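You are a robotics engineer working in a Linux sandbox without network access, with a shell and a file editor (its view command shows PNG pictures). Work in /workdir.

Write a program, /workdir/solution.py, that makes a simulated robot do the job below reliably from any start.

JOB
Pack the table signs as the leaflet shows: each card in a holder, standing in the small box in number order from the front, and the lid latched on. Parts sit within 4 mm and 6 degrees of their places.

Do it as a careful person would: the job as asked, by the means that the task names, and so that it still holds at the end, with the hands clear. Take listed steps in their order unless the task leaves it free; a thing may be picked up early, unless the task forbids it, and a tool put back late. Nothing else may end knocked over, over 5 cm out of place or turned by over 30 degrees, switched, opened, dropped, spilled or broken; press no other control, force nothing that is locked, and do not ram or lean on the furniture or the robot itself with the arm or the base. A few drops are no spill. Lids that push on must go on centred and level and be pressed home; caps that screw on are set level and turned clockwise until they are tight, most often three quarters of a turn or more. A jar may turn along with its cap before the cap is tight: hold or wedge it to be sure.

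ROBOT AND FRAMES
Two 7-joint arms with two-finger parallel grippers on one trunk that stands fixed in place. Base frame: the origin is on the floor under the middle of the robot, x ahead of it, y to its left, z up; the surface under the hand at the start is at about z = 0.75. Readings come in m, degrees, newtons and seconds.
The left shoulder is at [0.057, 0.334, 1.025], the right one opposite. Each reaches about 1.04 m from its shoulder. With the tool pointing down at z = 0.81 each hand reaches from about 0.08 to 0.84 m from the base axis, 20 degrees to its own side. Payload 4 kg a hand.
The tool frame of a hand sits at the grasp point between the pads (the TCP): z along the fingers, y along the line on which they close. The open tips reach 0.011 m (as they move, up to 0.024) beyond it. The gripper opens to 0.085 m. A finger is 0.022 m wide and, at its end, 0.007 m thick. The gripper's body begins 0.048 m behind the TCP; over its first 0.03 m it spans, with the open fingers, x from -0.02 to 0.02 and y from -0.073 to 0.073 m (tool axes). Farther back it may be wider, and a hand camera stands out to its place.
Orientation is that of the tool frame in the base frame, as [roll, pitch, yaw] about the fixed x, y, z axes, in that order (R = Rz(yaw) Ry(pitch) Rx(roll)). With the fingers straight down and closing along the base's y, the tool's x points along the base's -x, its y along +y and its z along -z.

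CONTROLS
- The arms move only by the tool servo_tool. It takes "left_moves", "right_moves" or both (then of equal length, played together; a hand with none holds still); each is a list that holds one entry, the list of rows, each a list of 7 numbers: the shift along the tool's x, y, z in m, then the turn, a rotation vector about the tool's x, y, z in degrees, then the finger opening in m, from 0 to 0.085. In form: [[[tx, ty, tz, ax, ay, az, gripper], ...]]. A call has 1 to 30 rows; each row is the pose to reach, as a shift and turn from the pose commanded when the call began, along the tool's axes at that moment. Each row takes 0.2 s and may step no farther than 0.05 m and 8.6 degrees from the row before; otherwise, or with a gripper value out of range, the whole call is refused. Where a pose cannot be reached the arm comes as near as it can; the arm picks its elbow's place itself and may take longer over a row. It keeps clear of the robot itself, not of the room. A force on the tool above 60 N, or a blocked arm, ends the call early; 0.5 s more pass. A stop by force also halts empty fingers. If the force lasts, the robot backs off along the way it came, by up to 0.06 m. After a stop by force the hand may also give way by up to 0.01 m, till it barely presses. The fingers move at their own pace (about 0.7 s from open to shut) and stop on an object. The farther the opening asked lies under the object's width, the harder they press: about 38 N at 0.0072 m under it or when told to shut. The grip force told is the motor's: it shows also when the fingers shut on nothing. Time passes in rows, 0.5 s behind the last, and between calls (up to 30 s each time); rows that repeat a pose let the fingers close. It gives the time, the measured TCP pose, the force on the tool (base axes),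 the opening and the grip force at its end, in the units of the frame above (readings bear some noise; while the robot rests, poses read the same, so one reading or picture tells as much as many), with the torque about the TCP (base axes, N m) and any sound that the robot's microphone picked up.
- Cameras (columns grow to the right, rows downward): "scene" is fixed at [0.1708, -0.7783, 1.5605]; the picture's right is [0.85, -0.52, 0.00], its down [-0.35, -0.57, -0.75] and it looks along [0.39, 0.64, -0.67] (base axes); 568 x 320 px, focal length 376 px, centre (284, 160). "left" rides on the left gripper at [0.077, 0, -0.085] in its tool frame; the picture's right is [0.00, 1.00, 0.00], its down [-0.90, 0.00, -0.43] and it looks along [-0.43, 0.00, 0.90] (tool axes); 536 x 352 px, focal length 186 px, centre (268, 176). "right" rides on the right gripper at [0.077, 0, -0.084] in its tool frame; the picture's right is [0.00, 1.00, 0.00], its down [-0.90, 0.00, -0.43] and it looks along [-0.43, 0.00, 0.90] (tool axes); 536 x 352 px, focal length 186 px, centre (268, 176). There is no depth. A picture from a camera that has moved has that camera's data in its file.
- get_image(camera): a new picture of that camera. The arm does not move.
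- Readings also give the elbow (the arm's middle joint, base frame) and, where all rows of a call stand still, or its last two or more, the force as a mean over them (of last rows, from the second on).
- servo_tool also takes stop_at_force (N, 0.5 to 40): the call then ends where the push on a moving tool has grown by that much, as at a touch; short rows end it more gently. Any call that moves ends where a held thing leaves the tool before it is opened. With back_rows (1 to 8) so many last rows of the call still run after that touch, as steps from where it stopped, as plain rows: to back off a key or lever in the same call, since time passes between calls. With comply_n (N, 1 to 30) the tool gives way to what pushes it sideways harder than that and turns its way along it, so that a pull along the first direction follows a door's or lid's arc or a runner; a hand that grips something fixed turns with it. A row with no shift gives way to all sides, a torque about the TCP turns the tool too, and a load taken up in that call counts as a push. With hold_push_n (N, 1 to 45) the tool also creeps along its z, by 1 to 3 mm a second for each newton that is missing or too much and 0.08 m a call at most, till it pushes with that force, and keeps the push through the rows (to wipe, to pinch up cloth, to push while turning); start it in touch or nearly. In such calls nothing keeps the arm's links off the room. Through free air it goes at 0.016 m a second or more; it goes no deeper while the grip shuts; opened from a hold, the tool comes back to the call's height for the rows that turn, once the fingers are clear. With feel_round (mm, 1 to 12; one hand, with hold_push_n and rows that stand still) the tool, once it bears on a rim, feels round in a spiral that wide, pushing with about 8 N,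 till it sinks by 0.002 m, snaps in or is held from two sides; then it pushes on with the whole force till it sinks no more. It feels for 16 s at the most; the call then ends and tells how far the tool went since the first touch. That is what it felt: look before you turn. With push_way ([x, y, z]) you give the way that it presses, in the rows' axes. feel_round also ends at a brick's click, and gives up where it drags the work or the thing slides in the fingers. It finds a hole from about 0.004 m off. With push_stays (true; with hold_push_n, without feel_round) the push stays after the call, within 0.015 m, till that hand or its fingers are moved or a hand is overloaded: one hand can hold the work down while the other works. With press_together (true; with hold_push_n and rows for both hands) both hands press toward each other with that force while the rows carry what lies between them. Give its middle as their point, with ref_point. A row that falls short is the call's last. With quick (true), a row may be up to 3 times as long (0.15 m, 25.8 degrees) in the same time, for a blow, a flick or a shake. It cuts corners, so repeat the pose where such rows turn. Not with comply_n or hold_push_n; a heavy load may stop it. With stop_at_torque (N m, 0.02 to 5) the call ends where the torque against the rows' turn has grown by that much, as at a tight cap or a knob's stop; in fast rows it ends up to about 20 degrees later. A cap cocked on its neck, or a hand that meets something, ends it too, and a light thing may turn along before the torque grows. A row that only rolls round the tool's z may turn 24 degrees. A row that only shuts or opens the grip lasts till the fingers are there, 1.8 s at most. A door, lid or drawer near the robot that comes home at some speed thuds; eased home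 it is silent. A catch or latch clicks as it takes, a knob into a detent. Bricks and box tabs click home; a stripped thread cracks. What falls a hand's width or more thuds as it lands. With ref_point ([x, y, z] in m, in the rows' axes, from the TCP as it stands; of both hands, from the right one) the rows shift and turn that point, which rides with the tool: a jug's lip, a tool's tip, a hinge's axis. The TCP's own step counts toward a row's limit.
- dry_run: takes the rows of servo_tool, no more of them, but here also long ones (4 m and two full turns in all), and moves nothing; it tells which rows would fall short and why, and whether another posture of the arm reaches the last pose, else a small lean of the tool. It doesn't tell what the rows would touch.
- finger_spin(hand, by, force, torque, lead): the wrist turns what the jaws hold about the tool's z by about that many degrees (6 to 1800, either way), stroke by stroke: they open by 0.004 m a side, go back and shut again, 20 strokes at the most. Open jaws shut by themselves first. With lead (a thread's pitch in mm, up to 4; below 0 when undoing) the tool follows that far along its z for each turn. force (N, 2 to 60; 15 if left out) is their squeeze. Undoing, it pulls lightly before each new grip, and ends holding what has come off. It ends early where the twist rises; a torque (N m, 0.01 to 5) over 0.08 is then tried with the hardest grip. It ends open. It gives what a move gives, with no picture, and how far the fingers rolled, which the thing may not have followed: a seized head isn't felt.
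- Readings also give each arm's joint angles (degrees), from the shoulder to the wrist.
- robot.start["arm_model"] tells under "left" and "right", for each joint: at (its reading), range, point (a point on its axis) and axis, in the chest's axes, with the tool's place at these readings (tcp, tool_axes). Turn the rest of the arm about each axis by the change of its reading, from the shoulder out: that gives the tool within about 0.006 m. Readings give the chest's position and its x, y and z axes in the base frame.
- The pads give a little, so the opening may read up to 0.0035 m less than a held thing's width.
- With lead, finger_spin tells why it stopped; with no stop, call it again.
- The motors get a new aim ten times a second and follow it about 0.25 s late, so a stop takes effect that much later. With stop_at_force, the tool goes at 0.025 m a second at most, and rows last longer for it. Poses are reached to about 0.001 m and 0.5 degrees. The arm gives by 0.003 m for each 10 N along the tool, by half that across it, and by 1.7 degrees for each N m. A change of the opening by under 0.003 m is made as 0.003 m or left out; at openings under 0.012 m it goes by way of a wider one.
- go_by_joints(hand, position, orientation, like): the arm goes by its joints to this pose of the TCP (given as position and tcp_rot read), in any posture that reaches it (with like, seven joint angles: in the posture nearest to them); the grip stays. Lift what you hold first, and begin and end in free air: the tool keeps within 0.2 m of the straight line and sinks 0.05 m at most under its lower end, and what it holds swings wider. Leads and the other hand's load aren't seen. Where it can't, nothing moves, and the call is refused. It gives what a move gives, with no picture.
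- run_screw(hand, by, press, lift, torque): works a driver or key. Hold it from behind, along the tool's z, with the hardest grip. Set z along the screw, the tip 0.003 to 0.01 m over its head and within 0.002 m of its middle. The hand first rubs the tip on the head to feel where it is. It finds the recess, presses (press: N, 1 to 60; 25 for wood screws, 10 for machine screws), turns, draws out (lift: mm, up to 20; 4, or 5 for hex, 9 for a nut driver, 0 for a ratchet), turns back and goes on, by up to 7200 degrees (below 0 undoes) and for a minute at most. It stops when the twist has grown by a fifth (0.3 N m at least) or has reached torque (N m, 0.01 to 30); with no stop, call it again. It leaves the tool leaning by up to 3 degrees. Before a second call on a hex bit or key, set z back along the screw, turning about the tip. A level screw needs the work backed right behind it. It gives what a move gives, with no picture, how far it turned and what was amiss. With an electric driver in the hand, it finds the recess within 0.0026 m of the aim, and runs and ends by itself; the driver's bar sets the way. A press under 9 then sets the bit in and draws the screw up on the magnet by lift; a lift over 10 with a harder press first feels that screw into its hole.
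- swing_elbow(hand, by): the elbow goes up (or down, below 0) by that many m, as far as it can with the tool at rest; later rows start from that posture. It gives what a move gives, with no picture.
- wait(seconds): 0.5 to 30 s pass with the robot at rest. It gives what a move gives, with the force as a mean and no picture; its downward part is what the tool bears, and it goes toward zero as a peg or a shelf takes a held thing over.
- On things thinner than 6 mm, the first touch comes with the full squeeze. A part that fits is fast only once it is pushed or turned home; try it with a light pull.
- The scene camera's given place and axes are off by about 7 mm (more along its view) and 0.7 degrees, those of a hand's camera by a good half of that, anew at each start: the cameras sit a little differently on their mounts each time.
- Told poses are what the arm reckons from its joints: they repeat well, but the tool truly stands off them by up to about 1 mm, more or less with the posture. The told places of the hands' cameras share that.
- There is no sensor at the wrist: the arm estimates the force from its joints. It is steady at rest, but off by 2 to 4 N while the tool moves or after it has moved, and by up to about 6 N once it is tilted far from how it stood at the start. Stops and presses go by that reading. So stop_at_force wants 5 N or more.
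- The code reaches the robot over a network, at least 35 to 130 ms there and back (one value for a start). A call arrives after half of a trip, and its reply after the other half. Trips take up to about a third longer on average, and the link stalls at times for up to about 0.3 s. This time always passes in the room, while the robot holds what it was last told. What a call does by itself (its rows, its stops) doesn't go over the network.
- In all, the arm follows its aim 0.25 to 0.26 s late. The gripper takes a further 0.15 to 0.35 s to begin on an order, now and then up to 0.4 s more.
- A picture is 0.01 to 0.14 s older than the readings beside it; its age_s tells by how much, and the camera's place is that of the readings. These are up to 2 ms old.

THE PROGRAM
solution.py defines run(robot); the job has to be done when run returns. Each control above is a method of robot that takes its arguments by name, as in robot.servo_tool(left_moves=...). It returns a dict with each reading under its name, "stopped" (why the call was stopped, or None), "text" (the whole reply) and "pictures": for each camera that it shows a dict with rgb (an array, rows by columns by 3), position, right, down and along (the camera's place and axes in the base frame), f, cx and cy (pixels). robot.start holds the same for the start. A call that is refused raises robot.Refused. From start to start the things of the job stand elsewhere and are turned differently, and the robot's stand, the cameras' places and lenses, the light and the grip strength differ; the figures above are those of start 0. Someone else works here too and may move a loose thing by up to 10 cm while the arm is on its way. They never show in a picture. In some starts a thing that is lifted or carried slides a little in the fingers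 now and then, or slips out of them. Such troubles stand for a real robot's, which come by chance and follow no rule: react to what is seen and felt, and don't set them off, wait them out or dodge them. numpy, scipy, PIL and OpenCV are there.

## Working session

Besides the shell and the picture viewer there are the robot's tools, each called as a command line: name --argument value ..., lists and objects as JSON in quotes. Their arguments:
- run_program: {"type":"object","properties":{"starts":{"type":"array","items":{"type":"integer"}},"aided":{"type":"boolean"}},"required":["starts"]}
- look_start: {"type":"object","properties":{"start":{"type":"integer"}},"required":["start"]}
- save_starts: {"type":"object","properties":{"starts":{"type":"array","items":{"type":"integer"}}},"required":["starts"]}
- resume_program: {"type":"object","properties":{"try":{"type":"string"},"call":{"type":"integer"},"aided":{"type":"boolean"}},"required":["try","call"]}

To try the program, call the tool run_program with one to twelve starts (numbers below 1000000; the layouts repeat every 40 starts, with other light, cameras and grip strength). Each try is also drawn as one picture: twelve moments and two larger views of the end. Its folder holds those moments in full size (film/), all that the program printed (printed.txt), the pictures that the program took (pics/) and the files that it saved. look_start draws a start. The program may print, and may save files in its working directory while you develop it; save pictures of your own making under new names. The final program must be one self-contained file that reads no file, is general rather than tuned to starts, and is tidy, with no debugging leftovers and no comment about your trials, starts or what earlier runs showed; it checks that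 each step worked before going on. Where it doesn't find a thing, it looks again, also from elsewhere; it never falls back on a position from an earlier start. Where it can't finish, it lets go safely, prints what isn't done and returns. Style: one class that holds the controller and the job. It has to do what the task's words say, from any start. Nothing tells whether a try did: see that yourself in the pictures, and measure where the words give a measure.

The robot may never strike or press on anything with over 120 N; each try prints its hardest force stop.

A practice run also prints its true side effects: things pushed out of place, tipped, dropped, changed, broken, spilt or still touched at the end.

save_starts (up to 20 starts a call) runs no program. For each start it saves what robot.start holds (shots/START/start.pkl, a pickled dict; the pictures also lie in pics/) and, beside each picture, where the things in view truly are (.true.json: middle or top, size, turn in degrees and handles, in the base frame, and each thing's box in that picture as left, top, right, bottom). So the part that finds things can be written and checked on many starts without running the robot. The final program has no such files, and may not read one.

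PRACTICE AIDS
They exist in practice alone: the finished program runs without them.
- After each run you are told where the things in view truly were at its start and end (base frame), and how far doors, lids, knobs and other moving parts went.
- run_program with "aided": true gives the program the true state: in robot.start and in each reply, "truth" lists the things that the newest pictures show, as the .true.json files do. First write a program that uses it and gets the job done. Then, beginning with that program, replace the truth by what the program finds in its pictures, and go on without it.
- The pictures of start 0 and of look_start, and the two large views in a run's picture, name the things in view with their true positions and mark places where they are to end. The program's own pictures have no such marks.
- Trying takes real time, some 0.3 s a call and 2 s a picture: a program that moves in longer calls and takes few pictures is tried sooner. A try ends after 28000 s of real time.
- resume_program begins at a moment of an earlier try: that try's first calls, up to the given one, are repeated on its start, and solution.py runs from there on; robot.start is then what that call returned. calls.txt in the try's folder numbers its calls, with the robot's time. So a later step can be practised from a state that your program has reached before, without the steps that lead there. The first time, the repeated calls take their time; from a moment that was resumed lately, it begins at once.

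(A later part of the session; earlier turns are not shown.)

```bash
cd /workdir; ls; ls dev p; wc -l dev/a1.py p/eye.py p/models.py; cat dev/a1.py
```

```text
dev
lay.py
lay2.py
mont.py
p
pics
rot.py
runs
shots
sn.py
solution.py
start0
up.py
v
dev:
a1.py
ba.py
base.py
base2.py
ds.py
e1.py
e10.py
e11.py
e12.py
e13.py
e14.py
e2.py
e3.py
e4.py
e5.py
e6.py
e7.py
e8.py
e9.py
fing.pkl
fing.py
layouts.py
reach1.py
t1.py
t2.py
util.py
x1.py
x2.py
x3.py
x4.py
x5.py
x6.py
x7.py

p:
cal.pkl
data.py
eye.py
models.py
prof.py
t1.py
t10.py
t11.py
t12.py
t13.py
t14.py
t15.py
t16.py
t17.py
t18.py
t19.py
t2.py
t20.py
t21.py
t3.py
t4.py
t5.py
t6.py
t7.py
t8.py
t9.py
  436 dev/a1.py
  117 p/eye.py
   48 p/models.py
  601 total
import pickle
import cv2
import numpy as np
from scipy.spatial.transform import Rotation
inv = np.linalg.inv
np.set_printoptions(precision=1, suppress=True, linewidth=170)
TABLE = 750.0
SIDE = {"left": 1, "right": -1}
OTHER = {"left": "right", "right": "left"}
BAYS = (-61.5, -20.5, 20.5, 61.5)
COLOURS = ("red", "yellow", "green", "blue")
TIP = 24.0
REACH = (303.0, 722.0)

def shift(x=0.0, y=0.0, z=0.0):
    m = np.eye(4); m[:3, 3] = x, y, z
    return m
def turn(axis, degrees):
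    m = np.eye(4); m[:3, :3] = Rotation.from_euler(axis, degrees, degrees=True).as_matrix()
    return m
def frame(x, y, z, yaw): return shift(x, y, z) @ turn("z", yaw)
def tool(heading=0.0, lean=0.0, roll=0.0): return turn("ZXY", (heading, roll, -lean)) @ turn("x", 180)
def attitude(pose):
    rotation = Rotation.from_matrix(pose[:3, :3] * (1, -1, -1))
    _, _, z, w = rotation.as_quat(canonical=True)
    heading = 2 * np.degrees(np.arctan2(z, w))
    tilt = (Rotation.from_euler("z", -heading, degrees=True) * rotation).as_rotvec(degrees=True)
    return np.array([tilt[0], tilt[1], heading])
def spin(vector):
    m = np.eye(4); m[:3, :3] = Rotation.from_rotvec(vector, degrees=True).as_matrix()
    return m
def yaw_of(pose): return np.degrees(np.arctan2(pose[1, 0], pose[0, 0]))
def facing(pose, heading):
    return pose if np.cos(np.radians(yaw_of(pose) - heading)) >= 0 else pose @ turn("z", 180)
def pinch(height, lean, offset=0.0):
    return shift(offset, 0, height) @ tool(0, lean) @ shift(z=-TIP)

class Packer:
    def __init__(self, robot):
        self.robot = robot
        self.state = {}
        self.truth = {}
        self.count = 0
        self.told = {}
        self.held = {}
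        self.note(robot.start)
        self.opening = {h: 85.0 for h in SIDE}
        self.aim = {h: self.pose(h) for h in SIDE}
        self.clicks = 0

    def note(self, reply):
        self.state.update(reply)
        for t in reply.get("truth", []):
            name = t["name"]
            if "holder" in name:
                old = [k for k in self.truth if "holder" in k]
                near = min(old, key=lambda k: np.linalg.norm(np.subtract(self.truth[k]["centre"], t["centre"])), default=None)
                name = near if near and (len(old) == 4 or np.linalg.norm(np.subtract(self.truth[near]["centre"], t["centre"])) < 0.02) else f"holder{len(old)}"
                continue
            old = self.truth.get(name)
            if old and "latch" not in name and not any(k in name for k, _ in self.held.values()) and np.linalg.norm(np.subtract(old["centre"], t["centre"])) > 0.004 and self.told.get(name, 0) < 3:
                self.told[name] = self.told.get(name, 0) + 1
                print("  MOVED", name, old["centre"], t["centre"], t.get("yaw"), t.get("tilt"), "t", reply["time_s"])
            self.truth[name] = t
        if "truth" in reply: self.holder_truth = [t for t in reply["truth"] if "holder" in t["name"]]
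        for l in reply.get("text", "").split("\n"):
            if l.startswith("heard") and "click" not in l: print("  ", l, reply["time_s"])
        return reply

    def pose(self, hand):
        return shift(*np.multiply(self.state[hand + "_position"], 1000)) @ turn("xyz", self.state[hand + "_tcp_rot"])
    def gap(self, hand): return self.state[hand + "_finger_gap"] * 1000

    def stretch(self, hand, pose):
        return (pose @ (0, 0, -309.5, 1))[:3] - (60, 330 * SIDE[hand], 1025)
    def reaches(self, hand, *poses):
        return all(REACH[0] <= np.linalg.norm(self.stretch(hand, p)) <= REACH[1] for p in poses)
    def within_reach(self, hand, pose):
        x, y, z = self.stretch(hand, pose)
        flat = np.hypot(x, y)
        scale = np.sqrt(np.clip(flat**2 + z**2, REACH[0]**2, REACH[1]**2) - z**2) / flat - 1
        return shift(x * scale, y * scale) @ pose

    def path(self, hand, poses, step):
        rows, last = [], self.aim[hand]
        for pose in poses:
            a, b = (np.r_[p[:3, 3], attitude(p)] for p in (last, pose))
            count = int(max(np.linalg.norm((b - a)[:3]) / step, np.linalg.norm((b - a)[3:]) / 6)) + 1
            while True:
                leg = [self.within_reach(hand, shift(*q[:3]) @ turn("z", q[5]) @ spin((q[3], q[4], 0)) @ tool()) for q in np.linspace(a, b, count + 1)[1:]]
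                if np.linalg.norm(np.diff([p[:3, 3] for p in [last] + leg], axis=0), axis=1).max() < 48: break
                count += 1
            rows += leg
            last = leg[-1]
        return rows

    def play(self, paths, loaded=False, **options):
        for first in range(0, len(next(iter(paths.values()))), 30):
            moves = {}
            for hand, poses in paths.items():
                steps = inv(self.aim[hand]) @ np.array(poses[first:first + 30])
                turns = Rotation.from_matrix(steps[:, :3, :3]).as_rotvec(degrees=True)
                rows = np.c_[steps[:, :3, 3] / 1000, turns, np.full(len(steps), self.opening[hand] / 1000)]
                moves[hand + "_moves"] = [rows.tolist()]
                self.aim[hand] = poses[first:first + 30][-1]
            reply = self.note(self.robot.servo_tool(**moves, **options))
            self.clicks += reply["text"].count("click")
            for hand in paths:
                miss = inv(self.aim[hand]) @ self.pose(hand)
                far = np.linalg.norm(miss[:3, 3]) > 3
                if far and not reply["stopped"] and not loaded:
                    print("  MISS", hand, miss[:3, 3], self.aim[hand][:3, 3], attitude(self.aim[hand]), np.round(self.state[hand + "_joint angles"]), [l for l in reply["text"].split("\n") if not l.startswith(("time_s", "left_", "right_", "chest", "truth", "left joints", "right joints"))])
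                share = 1.0 if reply["stopped"] else 0.0 if loaded else 1.0 if far else 0.3
                rotation = Rotation.from_matrix(miss[:3, :3]).as_rotvec()
                miss[:3, :3], miss[:3, 3] = Rotation.from_rotvec(rotation * share).as_matrix(), miss[:3, 3] * share
                self.aim[hand] = self.aim[hand] @ miss
            self.watch()
            if reply["stopped"]:
                if "as much as was asked" not in reply["stopped"]: print("  STOP", reply["stopped"])
                return False
        return True

    def move(self, hand, *poses, opening=None, step=40, **options):
        if opening is not None: self.opening[hand] = opening
        return self.play({hand: self.path(hand, poses, step)}, **options)
    def fingers(self, hand, opening):
        self.opening[hand] = opening
        self.play({hand: [self.aim[hand]]})
    def travel(self, hand, pose, opening=None):
        here = self.aim[hand]
        up = lambda p: self.within_reach(hand, shift(z=max(0, 925 - p[2, 3])) @ p)
        return self.move(hand, up(here), up(pose), self.within_reach(hand, pose), opening=opening)
    def home(self, hand):
        goal = shift(420, 420 * SIDE[hand], 1120) @ tool()
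        self.note(self.robot.go_by_joints(hand=hand, position=(goal[:3, 3] / 1000).tolist(), orientation=[180, 0, 0], like=[-14, 5, 0, 85, 0, 90, 14]))
        self.aim[hand] = self.pose(hand)
    def park(self, hand):
        self.travel(hand, shift(420, 430 * SIDE[hand], 1050) @ tool(-30 * SIDE[hand], 10), opening=85)

    # ---- aided stand-ins
    def watch(self):
        for hand, (name, held) in self.held.items():
            want = self.pose(hand) @ held @ shift(z={"holder": 31, "lid": 19}.get(name, 35))
            ts = self.holder_truth if name == "holder" else [t for k, t in self.truth.items() if name in k]
            t = min(ts, key=lambda t: np.linalg.norm(np.multiply(t["centre"], 1000) - want[:3, 3]))
            d = want[:3, :3].T @ (np.multiply(t["centre"], 1000) - want[:3, 3])
            tilt = np.degrees(np.arccos(min(1, want[2, 2])))
            if np.linalg.norm(d) > 2.5 or abs(t["tilt"] - tilt) > 1.5:
                if self.told.get((name, round(np.linalg.norm(d) / 3)), 0) < 1: print(f"  SLIP {name} {hand} d {d} tilt {t['tilt']} want {tilt:.1f} gap {self.gap(hand):.1f} t {self.state['time_s']} at {t['centre']}")
                self.told[name, round(np.linalg.norm(d) / 3)] = 1
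    def look(self, hand, tag):
        reply = self.note(self.robot.get_image(camera=hand))
        self.count += 1
        pic = dict(reply["pictures"][hand]); rgb = pic.pop("rgb")
        cv2.imwrite(f"v_{self.count:03d}_{tag}.png", rgb[..., ::-1])
        pickle.dump(dict(pic=pic, hand=hand, tag=tag, truth=reply.get("truth"), poses={h: self.pose(h) for h in SIDE}, gaps={h: self.gap(h) for h in SIDE}, held=dict(self.held)), open(f"v_{self.count:03d}_{tag}.pkl", "wb"))
    def true(self, name):
        t = next(t for k, t in self.truth.items() if name in k)
        return self.as_frame(t)
    def as_frame(self, t): return frame(t["centre"][0] * 1000, t["centre"][1] * 1000, t["foot_top_z"][0] * 1000, t["yaw"])
    def true_holder(self, guess):
        return facing(min(map(self.as_frame, self.holder_truth), key=lambda f: np.linalg.norm((f - guess)[:3, 3])), yaw_of(guess))
    def true_box(self): return self.true("small clear") @ turn("z", 90)
    def fix_held(self, hand):
        name, held = self.held[hand]
        want = self.pose(hand) @ held @ shift(z={"holder": 31, "lid": 19}.get(name, 35))
        ts = self.holder_truth if name == "holder" else [t for k, t in self.truth.items() if name in k]
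        t = min(ts, key=lambda t: np.linalg.norm(np.multiply(t["centre"], 1000) - want[:3, 3]))
        d = want[:3, :3].T @ (np.multiply(t["centre"], 1000) - want[:3, 3])
        if np.linalg.norm(d) > 30: raise RuntimeError("dropped " + name)
        self.held[hand] = name, held @ shift(d[0], 0, d[2])
        return self.held[hand][1]

    def survey(self):
        for hand in SIDE:
            self.travel(hand, shift(440, 200 * SIDE[hand], 1080) @ tool(0, 35), opening=85)
        for hand in SIDE: self.look(hand, "survey")
        self.box = self.true_box()
        self.holders = [self.as_frame(t) for t in self.holder_truth]

    def clearance(self, pose, opening, obstacles):
        w = opening / 2
        balls = np.array([(0, 8 + w, 13, 12), (0, 20 + w, -27, 16), (0, 36 + 0.7 * w, -45, 18), (0, 50 + 0.4 * w, -62, 18), (-42, 0, -95, 23),
                          (85, 0, -100, 24), (58, 30, -152, 26), (0, 0, -120, 42), (0, 0, -180, 42), (0, 0, -240, 45), (0, 0, -310, 55)])
        balls = np.r_[balls, balls * (1, -1, 1, 1)]
        least = np.inf
        for where, size in obstacles:
            m = inv(where) @ pose
            p = np.abs(balls[:, :3] @ m[:3, :3].T + m[:3, 3])
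            least = min(least, (np.linalg.norm(np.maximum(p - size, 0), axis=1) - balls[:, 3]).min())
        return least

    def holder_way(self, hand, holder, grip, roll):
        edge = shift(y=-18 * np.sign(roll))
        tipped = holder @ edge @ turn("x", roll) @ inv(edge)
        top = shift(z=62)
        around = holder @ top @ turn("x", roll) @ shift(y=-roll / 5) @ inv(top) @ grip
        return around, tipped @ grip, tipped

    def bay_pose(self, bay):
        tilt = -10 * np.sign(bay) if abs(bay) > 41 else 0
        return self.box @ shift(bay, 0, 4 + 18 * np.sin(np.radians(abs(tilt)))) @ turn("y", tilt) @ turn("z", 90)

    def plan_holder(self, holder, bay):
        obstacles = [(self.box, (104, 98, 95)), (self.box, (45, 132, 80))] + [(h, (74, 5, 62)) for h in self.holders if h is not holder]
        plans = []
        for hand in SIDE:
            outward = holder[:2, 3] - (60, 330 * SIDE[hand])
            thing = facing(holder, np.clip(np.degrees(np.arctan2(outward[1], outward[0])) - 25 * SIDE[hand], -60, 60))
            away = np.sign(thing[:2, 1] @ outward)
            for roll in range(0, 37, 6):
                for lean in (0, 9, 18, 25):
                    for offset in (0, -25, 25):
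                        grip = pinch(44, lean, offset)
                        around, closed, _ = self.holder_way(hand, thing, grip, roll * away)
                        if not self.reaches(hand, around, shift(z=15) @ closed): continue
                        room = min(self.clearance(p, 36, obstacles) for p in (around, closed))
                        if room < 3: continue
                        direct = hand == "right" and self.reaches(hand, self.bay_pose(bay) @ grip, shift(z=100) @ self.bay_pose(bay) @ grip)
                        cost = roll + 0.1 * lean + 0.25 * abs(offset) + max(0, 12 - room) + (0 if direct else 20)
                        plans.append((cost, hand, thing, grip, roll * away, direct, (lean, offset, room)))
        return min(plans, key=lambda p: p[0])[1:]

    def holder_step(self, bay):
        while True:
            holder = min(self.holders, key=lambda h: h[0, 3])
            hand, thing, grip, roll, direct, info = self.plan_holder(holder, bay)
            if not direct: print("holder", holder[:2, 3], round(yaw_of(holder)), hand, "roll", roll, "direct", direct, info)
            if self.busy != hand: self.park(self.busy); self.busy = hand
            self.travel(hand, self.holder_way(hand, thing, grip, roll)[0] @ shift(z=-70), opening=85)
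            self.look(hand, "holder")
            seen = self.true_holder(thing)
            self.holders = [h for h in self.holders if h is not holder]
            if np.linalg.norm((seen - thing)[:3, 3]) > 8:
                print("  HOLDER MOVED", thing[:3, 3], seen[:3, 3]); self.holders.append(seen); continue
            around, closed, tipped = self.holder_way(hand, seen, grip, roll)
            self.fingers(hand, 30 + abs(roll) / 4)
            if not self.move(hand, around @ shift(z=-35), around, step=12, stop_at_force=10): print("  TOUCH on the way down")
            if roll: self.move(hand, closed, step=6)
            self.look(hand, "around")
            self.fingers(hand, 0)
            self.held[hand] = "holder", inv(self.pose(hand)) @ tipped
            if abs(self.gap(hand) - 7.2) > 0.5: print("  gap", self.gap(hand), self.state[hand + "_force"])
            self.move(hand, shift(z=15) @ closed, self.within_reach(hand, shift(z=118) @ closed), step=25)
            self.look(hand, "held")
            held = self.fix_held(hand)
            if direct:
                goal = self.bay_pose(bay)
            else:
                goal = facing(self.free_spot, yaw_of(seen))
            self.move(hand, self.within_reach(hand, shift(z=112) @ goal @ inv(held)), step=30)
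            self.look(hand, "over")
            held = self.fix_held(hand)
            if direct: self.box = self.true_box(); goal = self.bay_pose(bay)
            down = goal @ inv(held)
            self.move(hand, shift(z=100) @ down, shift(z=15) @ down, step=20)
            self.look(hand, "low")
            self.move(hand, shift(z=-10) @ down, step=4, stop_at_force=6)
            if np.linalg.norm((self.pose(hand) - down)[:3, 3]) > 2.5: print("  set down", (self.pose(hand) - down)[:3, 3])
            del self.held[hand]
            self.fingers(hand, 16)
            self.move(hand, self.aim[hand] @ shift(z=-25), self.within_reach(hand, shift(z=90) @ self.aim[hand]), step=15)
            if direct:
                self.look_box("placed")
                r = inv(self.true_box() @ shift(bay, 0, 4) @ turn("z", 90)) @ self.true_holder(goal)
                if np.linalg.norm(r[:3, 3]) > 2.2: print("  RESULT holder", r[:3, 3], round(yaw_of(r)))
                self.free_spot = frame(*seen[:3, 3], yaw_of(self.box) + 90)
                return
            self.fingers(hand, 85); self.look(hand, "staged")
            self.holders.append(self.true_holder(goal))

    def look_box(self, tag, hand="right"):
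        self.travel(hand, self.box @ shift(0, 25 * SIDE[hand], 155) @ tool(-90 * SIDE[hand], 22), opening=85)
        self.look(hand, tag)
        self.box = self.true_box()

    def present(self, hand):
        other = OTHER[hand]
        spot = frame(np.clip(self.box[0, 3], 540, 620), self.box[1, 3] + 215, 865, -15 * SIDE[hand])
        pose = self.within_reach(hand, spot @ inv(self.held[hand][1]))
        self.move(hand, pose, step=30)
        card = pose @ self.held[hand][1]
        self.travel(other, card @ shift(0, -135 * SIDE[hand], 50) @ tool(90 * SIDE[hand], 58), opening=85)
        self.look(other, "card"); self.look(hand, "own")
        self.fix_held(hand)
        self.park(other)

    def card_step(self, colour, bay):
        hand = "left"
        while True:
            card = facing(self.true(colour + " table"), 0) @ shift(z=35) @ turn("x", 3 if colour == "blue" else -3) @ shift(z=-35)
            slot = facing(self.true_holder(self.box @ shift(bay, 0, 4)), yaw_of(self.box) - 90) @ shift(z=62)
            options = [(lean, -30 * lean / 40) for lean in (10, 20, 30, 40)]
            options = [o for o in options if self.reaches(hand, card @ pinch(52, *o), card @ pinch(52, *o) @ shift(z=-40))]
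            direct = [o for o in options if self.reaches(hand, shift(z=-35) @ slot @ pinch(52, *o), shift(z=50) @ slot @ pinch(52, *o))]
            lean, offset = direct[0] if direct else options[-1]
            grip = pinch(52, lean, offset)
            if not direct: print("card", colour, lean, offset, "direct", bool(direct))
            self.travel(hand, card @ grip @ shift(z=-70), opening=85)
            self.look(hand, "rack")
            seen = facing(self.true(colour + " table"), 0) @ shift(z=35) @ turn("x", 3 if colour == "blue" else -3) @ shift(z=-35)
            if np.linalg.norm((seen - card)[:3, 3]) < 8: break
        self.fingers(hand, 14)
        self.move(hand, seen @ grip @ shift(z=-42))
        self.look(hand, "near")
        if not self.move(hand, seen @ grip, step=10, stop_at_force=8): print("  TOUCH on the way down")
        self.fingers(hand, 0)
        self.held[hand] = colour + " table", inv(self.pose(hand)) @ seen
        if abs(self.gap(hand) - 1.7) > 0.5: print("  gap", self.gap(hand))
        self.move(hand, seen @ shift(z=25) @ grip, self.within_reach(hand, seen @ shift(z=110) @ grip), step=20)
        self.look(hand, "own")
        self.present(hand)
        if not direct:
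            spot = frame(520, self.box[1, 3] + 215, 865, -90)
            self.move(hand, spot @ inv(self.held[hand][1]), step=30)
            take = spot @ turn("z", 180) @ pinch(52, 78 - lean, -30)
            self.travel("right", take @ shift(z=-60), opening=20)
            self.look("right", "take")
            self.move("right", take, step=10, stop_at_force=8)
            self.fingers("right", 0)
            print("  handover gap", self.gap("right"), self.state["right_force"], self.state["left_force"])
            self.held["right"] = colour + " table", inv(self.pose("right")) @ self.pose("left") @ self.held.pop("left")[1] @ turn("z", 180)
            self.fingers("left", 20)
            self.move("left", self.aim["left"] @ shift(z=-70), step=15)
            self.park("left")
            hand = "right"
            self.present(hand)
            slot = slot @ turn("z", 180)
        self.move(hand, self.within_reach(hand, shift(z=50) @ slot @ inv(self.held[hand][1])), step=30)
        self.look(hand, "cardover")
        held = self.fix_held(hand)
        slot = self.true_holder(slot @ shift(z=-62)) @ shift(z=62)
        self.move(hand, shift(z=40) @ slot @ inv(held), shift(z=6) @ slot @ inv(held), step=15)
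        self.look(hand, "cardlow")
        if not self.move(hand, shift(z=-35) @ slot @ inv(held), step=4, stop_at_force=6): print("  BLOCKED", (self.pose(hand) @ held - slot)[:3, 3])
        del self.held[hand]
        self.fingers(hand, 14)
        self.move(hand, self.aim[hand] @ shift(z=-50), step=15)
        self.look_box("carded", hand)
        r = inv(slot) @ facing(self.true(colour + " table"), yaw_of(slot))
        if np.linalg.norm(r[:3, 3] + (0, 0, 58)) > 3: print("  RESULT card", r[:3, 3], round(yaw_of(r)))
        if hand == "right": self.park(hand)

    def beside(self, hand, y, z, lean=50):
        return self.box @ shift(0, y * SIDE[hand], z) @ tool(-90 * SIDE[hand], lean) @ shift(-11, 0, -TIP)
    def under_flap(self, angle, radius, back=7, lean=50):
        a, l = np.radians(angle + 8.3), np.radians(lean)
        return 107.5 + radius * np.sin(a) - back * np.sin(l), 74 + radius * np.cos(a) - back * np.cos(l)
    def raise_latch(self, hand):
        self.travel(hand, self.beside(hand, 185, 115), opening=0)
        self.look(hand, "latch")
        self.box = self.true_box()
        start = self.beside(hand, *self.under_flap(158, 28))
        self.move(hand, shift(z=-8) @ start @ shift(z=-45), shift(z=-8) @ start, step=12, stop_at_force=12)
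        arc = [self.beside(hand, *self.under_flap(a, np.interp(a, (110, 145), (29.5, 28)))) for a in range(158, 70, -4)]
        self.play({hand: [shift(z=-4) @ start] + arc}, loaded=True)
        self.move(hand, shift(z=-4) @ arc[-1] @ shift(z=-12), self.beside(hand, 185, 115), step=12)
        self.look(hand, "raised")
        if abs(self.truth[hand + " latch of the small box"]["now"] - 66) > 5: print("  RESULT latch", hand, self.truth[hand + " latch of the small box"]["now"])
        self.box = self.true_box()

    def lid_step(self):
        hand = "right"
        while True:
            lid = facing(self.true("lid"), 30)
            seat = self.box @ shift(z=81) @ turn("z", 90)
            lean = next(l for l in (0, 8, 16, 24) if self.reaches(hand, shift(z=45) @ seat @ pinch(11, l)))
            grip = pinch(11 + lean / 6, lean)
            self.travel(hand, shift(z=110) @ lid @ grip, opening=85)
            self.look(hand, "lid")
            seen = facing(self.true("lid"), yaw_of(lid))
            if np.linalg.norm((seen - lid)[:3, 3]) < 8: break
        self.fingers(hand, 40)
        if not self.move(hand, shift(z=45) @ seen @ grip, seen @ grip, step=15, stop_at_force=10): print("  TOUCH on the way down")
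        self.fingers(hand, 0)
        self.held[hand] = "lid", inv(self.pose(hand)) @ seen
        print("lid lean", lean, "gap", self.gap(hand))
        aside = shift(-30, -25)
        self.move(hand, shift(z=12) @ seen @ grip, aside @ shift(z=25) @ seen @ grip, aside @ shift(z=135) @ seen @ grip, step=20)
        self.look(hand, "lidheld")
        self.move(hand, aside @ frame(*seen[:2, 3], TABLE + 135, yaw_of(seat)) @ grip, shift(z=45) @ seat @ grip, step=30)
        self.look(hand, "lidover")
        held = self.fix_held(hand)
        self.box = self.true_box()
        down = self.box @ shift(z=81) @ turn("z", 90) @ inv(held)
        self.move(hand, shift(z=20) @ down, step=15)
        self.move(hand, shift(z=-10) @ down, step=4, stop_at_force=6)
        print("  set down", (self.pose(hand) - down)[:3, 3])
        self.look(hand, "liddown")
        del self.held[hand]
        self.fingers(hand, 40)
        self.move(hand, self.within_reach(hand, shift(z=50) @ self.aim[hand]), step=15)
        self.fingers(hand, 85)
        self.look(hand, "lidded")
        r = inv(self.true_box() @ shift(z=81) @ turn("z", 90)) @ facing(self.true("lid"), 90)
        print("  RESULT lid", r[:3, 3], round(yaw_of(r)), self.truth["lid with the black handle"]["tilt"])

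    def shut_latches(self):
        for hand in SIDE:
            self.travel(hand, self.beside(hand, 185, 115), opening=0)
            self.look(hand, "latchlid")
        self.box = self.true_box()
        both = lambda points, **kw: self.play({h: [self.beside(h, *p) for p in points] for h in SIDE}, **kw)
        both([(170, 90), (155, 72), (140, 60), (130, 54), (130, 54)])
        both([self.under_flap(a, 29.5) for a in range(105, 40, -5)] + [(122, 88.5), (120, 90), (118, 91.5), (116, 92.5)], loaded=True)
        zero = {h: np.array(self.state[h + "_force"]) for h in SIDE}
        self.clicks = 0
        for y in np.arange(114, 80, -2.0):
            ok = both([(y + 1, 94), (y, 94)], loaded=True)
            force = [np.linalg.norm(self.state[h + "_force"] - zero[h]) for h in SIDE]
            if not ok or self.clicks > 1 or max(force) > 40: print("  push", y, np.array(force), [self.truth[h + " latch of the small box"]["now"] for h in SIDE], self.clicks)
            if not ok or self.clicks >= 2 or max(force) > 46: break
        both([(v, 94) for v in np.linspace(y, 125, 10)] + [(140, 98), (160, 105), (185, 115)])
        for hand in SIDE: self.look(hand, "shut")

    def run(self):
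        for hand in SIDE:
            pic = self.robot.start["pictures"][hand]
            cv2.imwrite(f"v_000_{hand}.png", pic["rgb"][..., ::-1])
        for hand in SIDE: self.home(hand)
        self.survey()
        self.park("left"); self.busy = "right"
        self.look_box("box")
        for bay in (BAYS[3], BAYS[0], BAYS[1], BAYS[2]): self.holder_step(bay)
        self.park("right")
        self.look_box("full", "left")
        for colour, bay in zip(COLOURS, BAYS): self.card_step(colour, bay)
        for hand in SIDE: self.raise_latch(hand)
        self.park("left")
        self.look_box("prelid")
        self.lid_step()
        self.shut_latches()
        for hand in SIDE: self.park(hand)

def run(robot):
    Packer(robot).run()
```

```bash
cd /workdir; cat p/eye.py p/models.py p/data.py
```

```text
from data import *
from types import SimpleNamespace
FOCAL, CENTRE = 186.2, (267.5, 175.5)
rng = np.random.default_rng(0)

def edges(*lines, mirror="", spacing=15.0):
    """Probes along straight edges. A line is start, end and the way to its lighter side."""
    probes = []
    for line in lines:
        start, end, light = np.reshape(line, (3, 3)).astype(float)
        count = 3 + int(np.linalg.norm(end - start) / spacing)
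        probes += [(start + (end - start) * (k + 0.5) / count, end - start, light) for k in range(count)]
    probes = np.array(probes)
    for axis in mirror:
        probes = np.r_[probes, probes * [-1 if name == axis else 1 for name in "xyz"]]
    point, along, light = probes.transpose(1, 0, 2)
    normal = np.cross(along, light)
    normal /= np.linalg.norm(normal, axis=1, keepdims=True)
    return np.stack([np.c_[part, np.full(len(point), w)] for part, w in ((point, 1), (along, 0), (normal, 0))], 1).astype(np.float32)

def project(camera, points):
    seen = (np.asarray(points, float) - camera[:3, 3]) @ camera[:3, :3]
    return CENTRE + FOCAL * seen[..., :2] / seen[..., 2:]

def finger_mask(mount, gap, shape):
    half = gap / 2
    tip = 24 - 13 * (half / 42.5) ** 2.7
    parts = ([(11, half, tip), (11, half + 8, tip), (8, half + 15, tip - 14), (11, half, tip - 38), (8, half + 23, tip - 42)],
             [(11, half, tip - 38), (8, half + 23, tip - 42), (12, 62 + 0.3 * half, tip - 55 - 0.6 * (42.5 - half)), (17, 8 + 0.35 * half, -56)],
             [(11, 0, -47), (11, 40, -47), (22, 40, -70), (22, 0, -70)])
    mask = np.ones(shape, np.uint8)
    for part in parts:
        for side in (1, -1):
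            corners = project(mount, np.r_[part, np.multiply(part, (-1, 1, 1))] * (1, side, 1))
            cv2.fillConvexPoly(mask, cv2.convexHull(np.rint(corners).astype(np.int32)), 0)
    return cv2.erode(mask, np.ones((7, 7), np.uint8), borderValue=0).astype(np.float32)

def view_of(d):
    return SimpleNamespace(rgb=d['rgb'].astype(np.float32), camera=d['cam'], clear=finger_mask(d['mount'], d['gap'], d['rgb'].shape[:2]), fields={}, d=d)

def shade(view, kind):
    light = np.log(view.rgb + 15)
    if kind == "pale": return light[..., 2]
    if kind == "bright": return light.max(2)
    lit = light[light[..., 1] > np.median(light[..., 1])]
    r, g, b = (light - np.median(lit - lit[:, 1:2], axis=0)).transpose(2, 0, 1)
    excess = {"red": r - np.maximum(g, b), "yellow": np.minimum(r, g) - b, "green": 2 * (g - np.maximum(r, b)), "blue": 1.5 * (b - np.maximum(r, g))}[kind]
    return 0.25 * np.maximum(excess, 0)
EPS=0.012
def field(view, kind, blur):
    if (kind, blur) not in view.fields:
        gy, gx = np.gradient(cv2.GaussianBlur(shade(view, kind), (0, 0), blur))
        level = np.sqrt(cv2.GaussianBlur(gx * gx + gy * gy, (0, 0), 2 * blur + 1) + (EPS / blur) ** 2) * 1.5
        view.fields[kind, blur] = np.dstack([gx / level, gy / level, np.ones_like(gx)]) * view.clear[..., None]
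    return view.fields[kind, blur]

def responses(view, model, poses, kind, blur):
    relative = (inv(view.camera) @ poses)[:, :3].astype(np.float32).transpose(1, 0, 2)
    p, t, n = (relative @ model[:, k].T for k in range(3))
    depth = np.maximum(p[2], 1)
    side = np.clip(10 * (p * n).sum(0) / np.sqrt((p * p).sum(0)), -1, 1)
    nx, ny = p[1] * t[2] - p[2] * t[1], p[2] * t[0] - p[0] * t[2]
    slope = cv2.remap(field(view, kind, blur), FOCAL * p[0] / depth + CENTRE[0], FOCAL * p[1] / depth + CENTRE[1], cv2.INTER_LINEAR)
    return (slope[..., 0] * nx + slope[..., 1] * ny) * side / (np.hypot(nx, ny) + 1e-6), slope[..., 2] * np.abs(side)

def score(views, model, poses, kind, blur):
    return np.concatenate([sum(responses(view, model, poses[k:k + 1000], kind, blur)[0].mean(1) for view in views) for k in range(0, len(poses), 1000)])

def nudges(steps):
    poses = np.tile(np.eye(4), (len(steps), 1, 1))
    poses[:, :3, 3], poses[:, :3, :3] = steps[:, :3], Rotation.from_rotvec(steps[:, 3:], degrees=True).as_matrix()
    return poses

def climb(marks, spread, first=1500, rounds=12, prior=0.002):
    """Search within plus or minus spread for the step with the highest marks(steps, blur)."""
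    steps = rng.uniform(-1, 1, (first, len(spread)))
    steps[0] = 0
    for k in range(rounds):
        best = steps[np.argsort(prior * (steps ** 2).sum(1) - marks(steps * spread, 1.6 if k < 2 else 0.8))[:max(40 - 3 * k, 20)]]
        picks = best[rng.integers(len(best), size=(3, 250))]
        noise = rng.normal(size=picks[0].shape) * 0.15 * 0.7 ** k
        steps = np.r_[best, np.clip(picks[0] + (picks[1] - picks[2]) * rng.random((250, 1)) + noise, -1, 1)]
    return best[0] * spread

def quality(views, model, pose, kind="pale"):
    found, visible = np.sum([responses(view, model, pose[None], kind, 0.8) for view in views], axis=(0, 2, 3))
    return found / max(visible, 0.2 * len(model))

def refine(views, model, pose, spread, kind="pale", **kw):
    pose = pose @ nudges(climb(lambda steps, blur: score(views, model, pose @ nudges(steps), kind, blur), spread, **kw)[None])[0]
    return pose, quality(views, model, pose, kind)

def draw(view, model, pose, im=None, s=2, kind="pale"):
    if im is None: im = cv2.resize(view.d['rgb'][..., ::-1], None, fx=s, fy=s, interpolation=cv2.INTER_CUBIC)
    r, w = responses(view, model, pose[None], kind, 0.8)
    uv = project(view.camera, (model[:, 0] @ pose.T)[:, :3])
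    for (u, v), a, b in zip(uv, r[0], w[0]):
        if b > 0.3: cv2.circle(im, (int(((u + .5) * s - .5) * 8), int(((v + .5) * s - .5) * 8)), 10, (0, 255, 0) if a > 0.4 else (0, 255, 255) if a > 0 else (0, 0, 255), -1, shift=3)
    return im
def err(pose, truth):
    e = inv(truth) @ pose
    return np.r_[e[:3, 3], Rotation.from_matrix(e[:3, :3]).as_rotvec(degrees=True)]

def search(views, model, base, span, turns, kind="pale", count=1, step=6):
    """Look for a model all over a level rectangle (half sizes span) about base, turned by up to turns degrees."""
    x, y, yaw = (axis.ravel() for axis in np.meshgrid(*(np.arange(-half, half + 1, pace) for half, pace in zip((*span, turns), (step, step, 5)))))
    steps = np.c_[x, y, np.zeros((len(x), 3)), yaw]
    order = np.random.default_rng(0).permutation(len(model))
    place = lambda steps: shift(*base[:3, 3]) @ nudges(steps) @ shift(*-base[:3, 3]) @ base
    for probes, keep in ((20, 20000), (60, 2000), (len(model), 2000)):
        marks = np.concatenate([score(views, model[order[:probes]], place(part), kind, 1.6) for part in np.array_split(steps, len(steps) // 20000 + 1)])
        steps = steps[np.argsort(-marks)[:keep]]
    found = []
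    while len(steps) and len(found) < 2 * count + 3:
        found.append(refine(views, model, place(steps[:1])[0], (9, 9, 0, 0, 0, 6), kind, first=500))
        steps = steps[np.hypot(*(steps - steps[0])[:, :2].T) > 20]
    return sorted(found, key=lambda f: -f[1])
from eye import *
BOXL=dict(
    outx=(104.5,0,93, 104.5,78,93, -1,0,0), outy=(48,98.3,93, 84,98.3,93, 0,-1,0), corner=(102.5,87,93, 93.5,96.3,93, -1,-1,0),
    inx=(91,0,93, 91,74,93, 1,0,0), iny=(0,85,93, 80,85,93, 0,1,0),
    lug0=(41,90,79, 41,108,79, 1,0,0), lug1=(48,90,79, 48,108,79, -1,0,0),
    led1=(0,79.5,14, 63,79.5,14, 0,-1,0))
BOX=edges(*BOXL.values(),mirror="xy")
FINGERS=edges((9.8, -46.5, 8.7, 9.6, -43.3, 9.0, 1, 0, 0), (6.6, -42.7, 10.8, -5.3, -42.7, 10.9, 0, 1, 0), (-10.9, -42.6, -0.1, -11.0, -42.7, -22.9, 0, 1, 0),
(6.7, -56.0, -22.7, 6.7, -55.9, -1.5, 1, -1, 0), (6.8, -66.2, -33.0, 6.7, -61.0, -31.1, 1, 0, 1), (12.0, -71.3, -59.5, 11.6, -74.2, -39.0, 1, -1, 0),
(-12.0, -61.9, -41.7, -11.9, -60.7, -50.7, -1, 1, 0), (17.0, -33.9, -62.2, 16.8, -40.3, -54.7, 0, -1, -1), (16.4, -31.8, -46.4, 16.6, -21.7, -58.2, 0, 1, 1),
(9.7, -14.1, -48.3, 9.7, -7.5, -48.4, 0, 0, 1), (9.7, -5.8, -49.0, 9.7, -1.7, -50.1, 0, 0, 1), mirror='y', spacing=4)
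def table_holders(d): return [as_frame(t) for t in true(d,'holder') if t['foot_top_z'][0]==0.75 and t['tilt']==0]
HOLDL=dict(side=(0,18.3,4, 73,18.3,4, 0,-1,0), end=(74,0,4.5, 74,17,4.5, -1,0,0), lipo=(0,4.5,62, 73,4.5,62, 0,-1,0), lipi=(0,2.5,62, 73,2.5,62, 0,1,0),
  up=(74.3,0,10, 74.3,0,58, -1,0,0), top=(74.5,0,62, 74.5,3.5,62, -1,0,0))
HOLDER=edges(*HOLDL.values(),mirror='xy')
def stats(tag,E,t=None):
    E=np.array(E);np.set_printoptions(precision=2)
    print(f'{tag:9s}',len(E),'mean',E.mean(0),'sd',E.std(0),'max',np.abs(E[:,:-1]).max(0),'minq %.2f'%E[:,-1].min())
HOLDER2=edges(*[HOLDL[k] for k in ('side','end','lipo','lipi')],mirror='xy')
TOPL=dict(top=(0,1.1,70, 69,1.1,70, 0,-1,0), tend=(70,0,70, 70,0.5,70, -1,0,0))
HEADL=dict(htop=(0,0,70.3, 69,0,70.3, 0,0,-1), hlow=(0,0,56, 69,0,56, 0,0,1), hend=(70,0,57, 70,0,69, -1,0,0))
FOOTL=dict(btop=(0,0,4.7, 69,0,4.7, 0,0,-1), blow=(0,0,-0.2, 69,0,-0.2, 0,0,1), bend=(70,0,1, 70,0,4, -1,0,0))
CARD_TOP=np.r_[edges(*TOPL.values(),mirror='xy'),edges(*HEADL.values(),mirror='x')]
CARD_FACE=edges(*HEADL.values(),*FOOTL.values(),mirror='x')
COLOURS=("red","yellow","green","blue")
def rack_card(d,c):
    t=true(d,c+' table')
    if not t or t[0]['foot_top_z'][0]!=0.756 or t[0]['tilt']!=3: return None
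    return facing(as_frame(t[0]),0)@shift(z=35)@turn('x',3 if c=='blue' else -3)@shift(z=-35)
LIDL=dict(ox=(102.3,42,14, 102.3,86,14, -1,0,0), oy=(0,109.3,12.5, 80,109.3,12.5, 0,-1,0), corner=(99.5,97,13, 90,106.5,13, -1,-1,0),
  hs=(0,7.8,32, 36,7.8,32, 0,1,0), he=(41,0,35.5, 41,4,35.5, 1,0,0), hf=(41,0,9.5, 41,4,9.5, 1,0,0))
LID=edges(*LIDL.values(),mirror='xy')
def latch_frame(box,side,angle): return box@turn('z',0 if side=='left' else 180)@shift(0,107.5,74)@turn('x',-angle)
LATL=dict(tip=(0,-15,29.5, 32,-15,29.5, 0,-1,0), back=(0,6.5,32, 25,6.5,32, 0,1,0), hside=(38.5,-11,30, 38.5,1,31, 1,0,0), pside=(37.5,1,4, 37.5,1,25, 1,0,0), top=(0,-3,32.5, 30,-3,32.5, 0,0,1))
LATCH=edges(*LATL.values(),mirror='x')
def latch_angle(views,box,side):
    A=np.arange(-4,165.); P=np.array([latch_frame(box,side,a) for a in A]); s=score(views,LATCH,P,'bright',0.8)
    return A[s.argmax()],quality(views,LATCH,P[s.argmax()],'bright')
LP=np.array([(38.5,-3,-1.5),(38.5,2.5,-1.5),(37.5,-13,29),(39,-1.5,31),(21,13,23)],float)
def latch_angle(view,box,side,LP=LP):
    bright=view.rgb.max(2)
    dark=cv2.resize(np.clip(2.2-4*bright/np.percentile(bright,75),-1,1),None,fx=3,fy=3)
    pts=np.c_[np.r_[LP,LP*(-1,1,1)],np.ones(2*len(LP))];S=[];A=np.arange(-6,168.,2)
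    for a in A:
        uv=project(view.camera,(pts@latch_frame(box,side,a).T)[:,:3])*3+1
        m=cv2.fillConvexPoly(np.zeros(dark.shape,np.uint8),cv2.convexHull(np.rint(uv).astype(np.int32)),1)
        S.append((dark[m>0].sum(),dark[m>0].mean() if m.any() else 0))
    S=np.array(S);k=S[:,0].argmax();return A[k],S[k,1]
import glob,pickle,cv2,numpy as np,sys,os
sys.path.insert(0,'/workdir/dev')
from scipy.spatial.transform import Rotation
np.set_printoptions(precision=1,suppress=True,linewidth=170)
inv=np.linalg.inv
def shift(x=0.0, y=0.0, z=0.0):
    m = np.eye(4); m[:3, 3] = x, y, z
    return m
def turn(axis, degrees):
    m = np.eye(4); m[:3, :3] = Rotation.from_euler(axis, degrees, degrees=True).as_matrix()
    return m
def frame(x, y, z, yaw): return shift(x, y, z) @ turn("z", yaw)
def yaw_of(pose): return np.degrees(np.arctan2(pose[1, 0], pose[0, 0]))
def facing(pose, heading):
    return pose if np.cos(np.radians(yaw_of(pose) - heading)) >= 0 else pose @ turn("z", 180)
try: CAL=pickle.load(open('/workdir/p/cal.pkl','rb'))
except Exception: CAL={}
def cal(D,h):
    if (D,h) not in CAL:
        import fing
        M=pickle.load(open('/workdir/dev/fing.pkl','rb'))[0]
        f=f'{D}/v_000_{h}.png'
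        if not os.path.exists(f): f=f'{D}/pics/000_{h}.png'
        g=cv2.cvtColor(cv2.imread(f),cv2.COLOR_BGR2GRAY).astype(float)
        x=fing.fit(g,M,None,(5,3,2,2))[0]; c,C=fing.cam(x)
        X=np.eye(4);X[:3,:3]=C;X[:3,3]=c*1000
        CAL[D,h]=X; pickle.dump(CAL,open('/workdir/p/cal.pkl','wb'))
    return CAL[D,h]
def ld(f):
    d=pickle.load(open(f,'rb')); d['rgb']=cv2.imread(f[:-3]+'png')[...,::-1].copy(); d['file']=f
    d['run']=os.path.dirname(f); d['mount']=cal(d['run'],d['hand']); d['tool']=d['poses'][d['hand']]; d['cam']=d['tool']@d['mount']; d['gap']=d['gaps'][d['hand']]
    d['name']='/'.join(f.split('/')[-2:])[:-4]
    return d
def files(tag,runs='02[467]'): return sorted(glob.glob(f'/workdir/runs/{runs}*/v_*_{tag}.pkl'))
def as_frame(t): return frame(t["centre"][0] * 1000, t["centre"][1] * 1000, t["foot_top_z"][0] * 1000, t["yaw"])
def true(d,name): return [t for t in d['truth'] if name in t['name']]
def true_box(d):
    t=[t for t in d['truth'] if t['name']=='small clear box']
    return as_frame(t[0])@turn('z',90) if t else None
F=186.2;PP=np.array([267.5,175.5])
def proj(cam,P):
    q=(np.asarray(P,float)-cam[:3,3])@cam[:3,:3]; return PP+F*q[...,:2]/q[...,2:]
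def plane(d,pose,xr,yr,ppm,img=None):
    X,Y=np.meshgrid(xr[0]+(np.arange((xr[1]-xr[0])*ppm)+.5)/ppm,yr[1]-(np.arange((yr[1]-yr[0])*ppm)+.5)/ppm)
    uv=proj(d['cam'],pose[:3,3]+X[...,None]*pose[:3,0]+Y[...,None]*pose[:3,1]).astype(np.float32)
    return cv2.remap(np.ascontiguousarray(d['rgb'][...,::-1]) if img is None else img,uv[...,0],uv[...,1],cv2.INTER_CUBIC)
def grid(im,xr,yr,ppm,g=10):
    im=im.copy()
    for x in range(xr[0],xr[1]):
        if x%g: continue
        for y in range(yr[0],yr[1]):
            if y%g==0: cv2.circle(im,(int((x-xr[0])*ppm),int((yr[1]-y)*ppm)),1,(0,0,255),-1)
        if x%(2*g)==0: cv2.putText(im,str(x),(int((x-xr[0])*ppm)-10,12),0,0.35,(0,255,255),1)
    for y in range(yr[0],yr[1]):
        if y%(2*g)==0: cv2.putText(im,str(y),(2,int((yr[1]-y)*ppm)+4),0,0.35,(0,255,255),1)
    return im
def tile(ims,cols,out):
    h=max(i.shape[0] for i in ims); w=max(i.shape[1] for i in ims)
    R=-(-len(ims)//cols)
    M=np.zeros((R*h,cols*w,3),np.uint8)
    for k,i in enumerate(ims): M[k//cols*h:k//cols*h+i.shape[0],k%cols*w:k%cols*w+i.shape[1]]=i
    cv2.imwrite(out,M)
```

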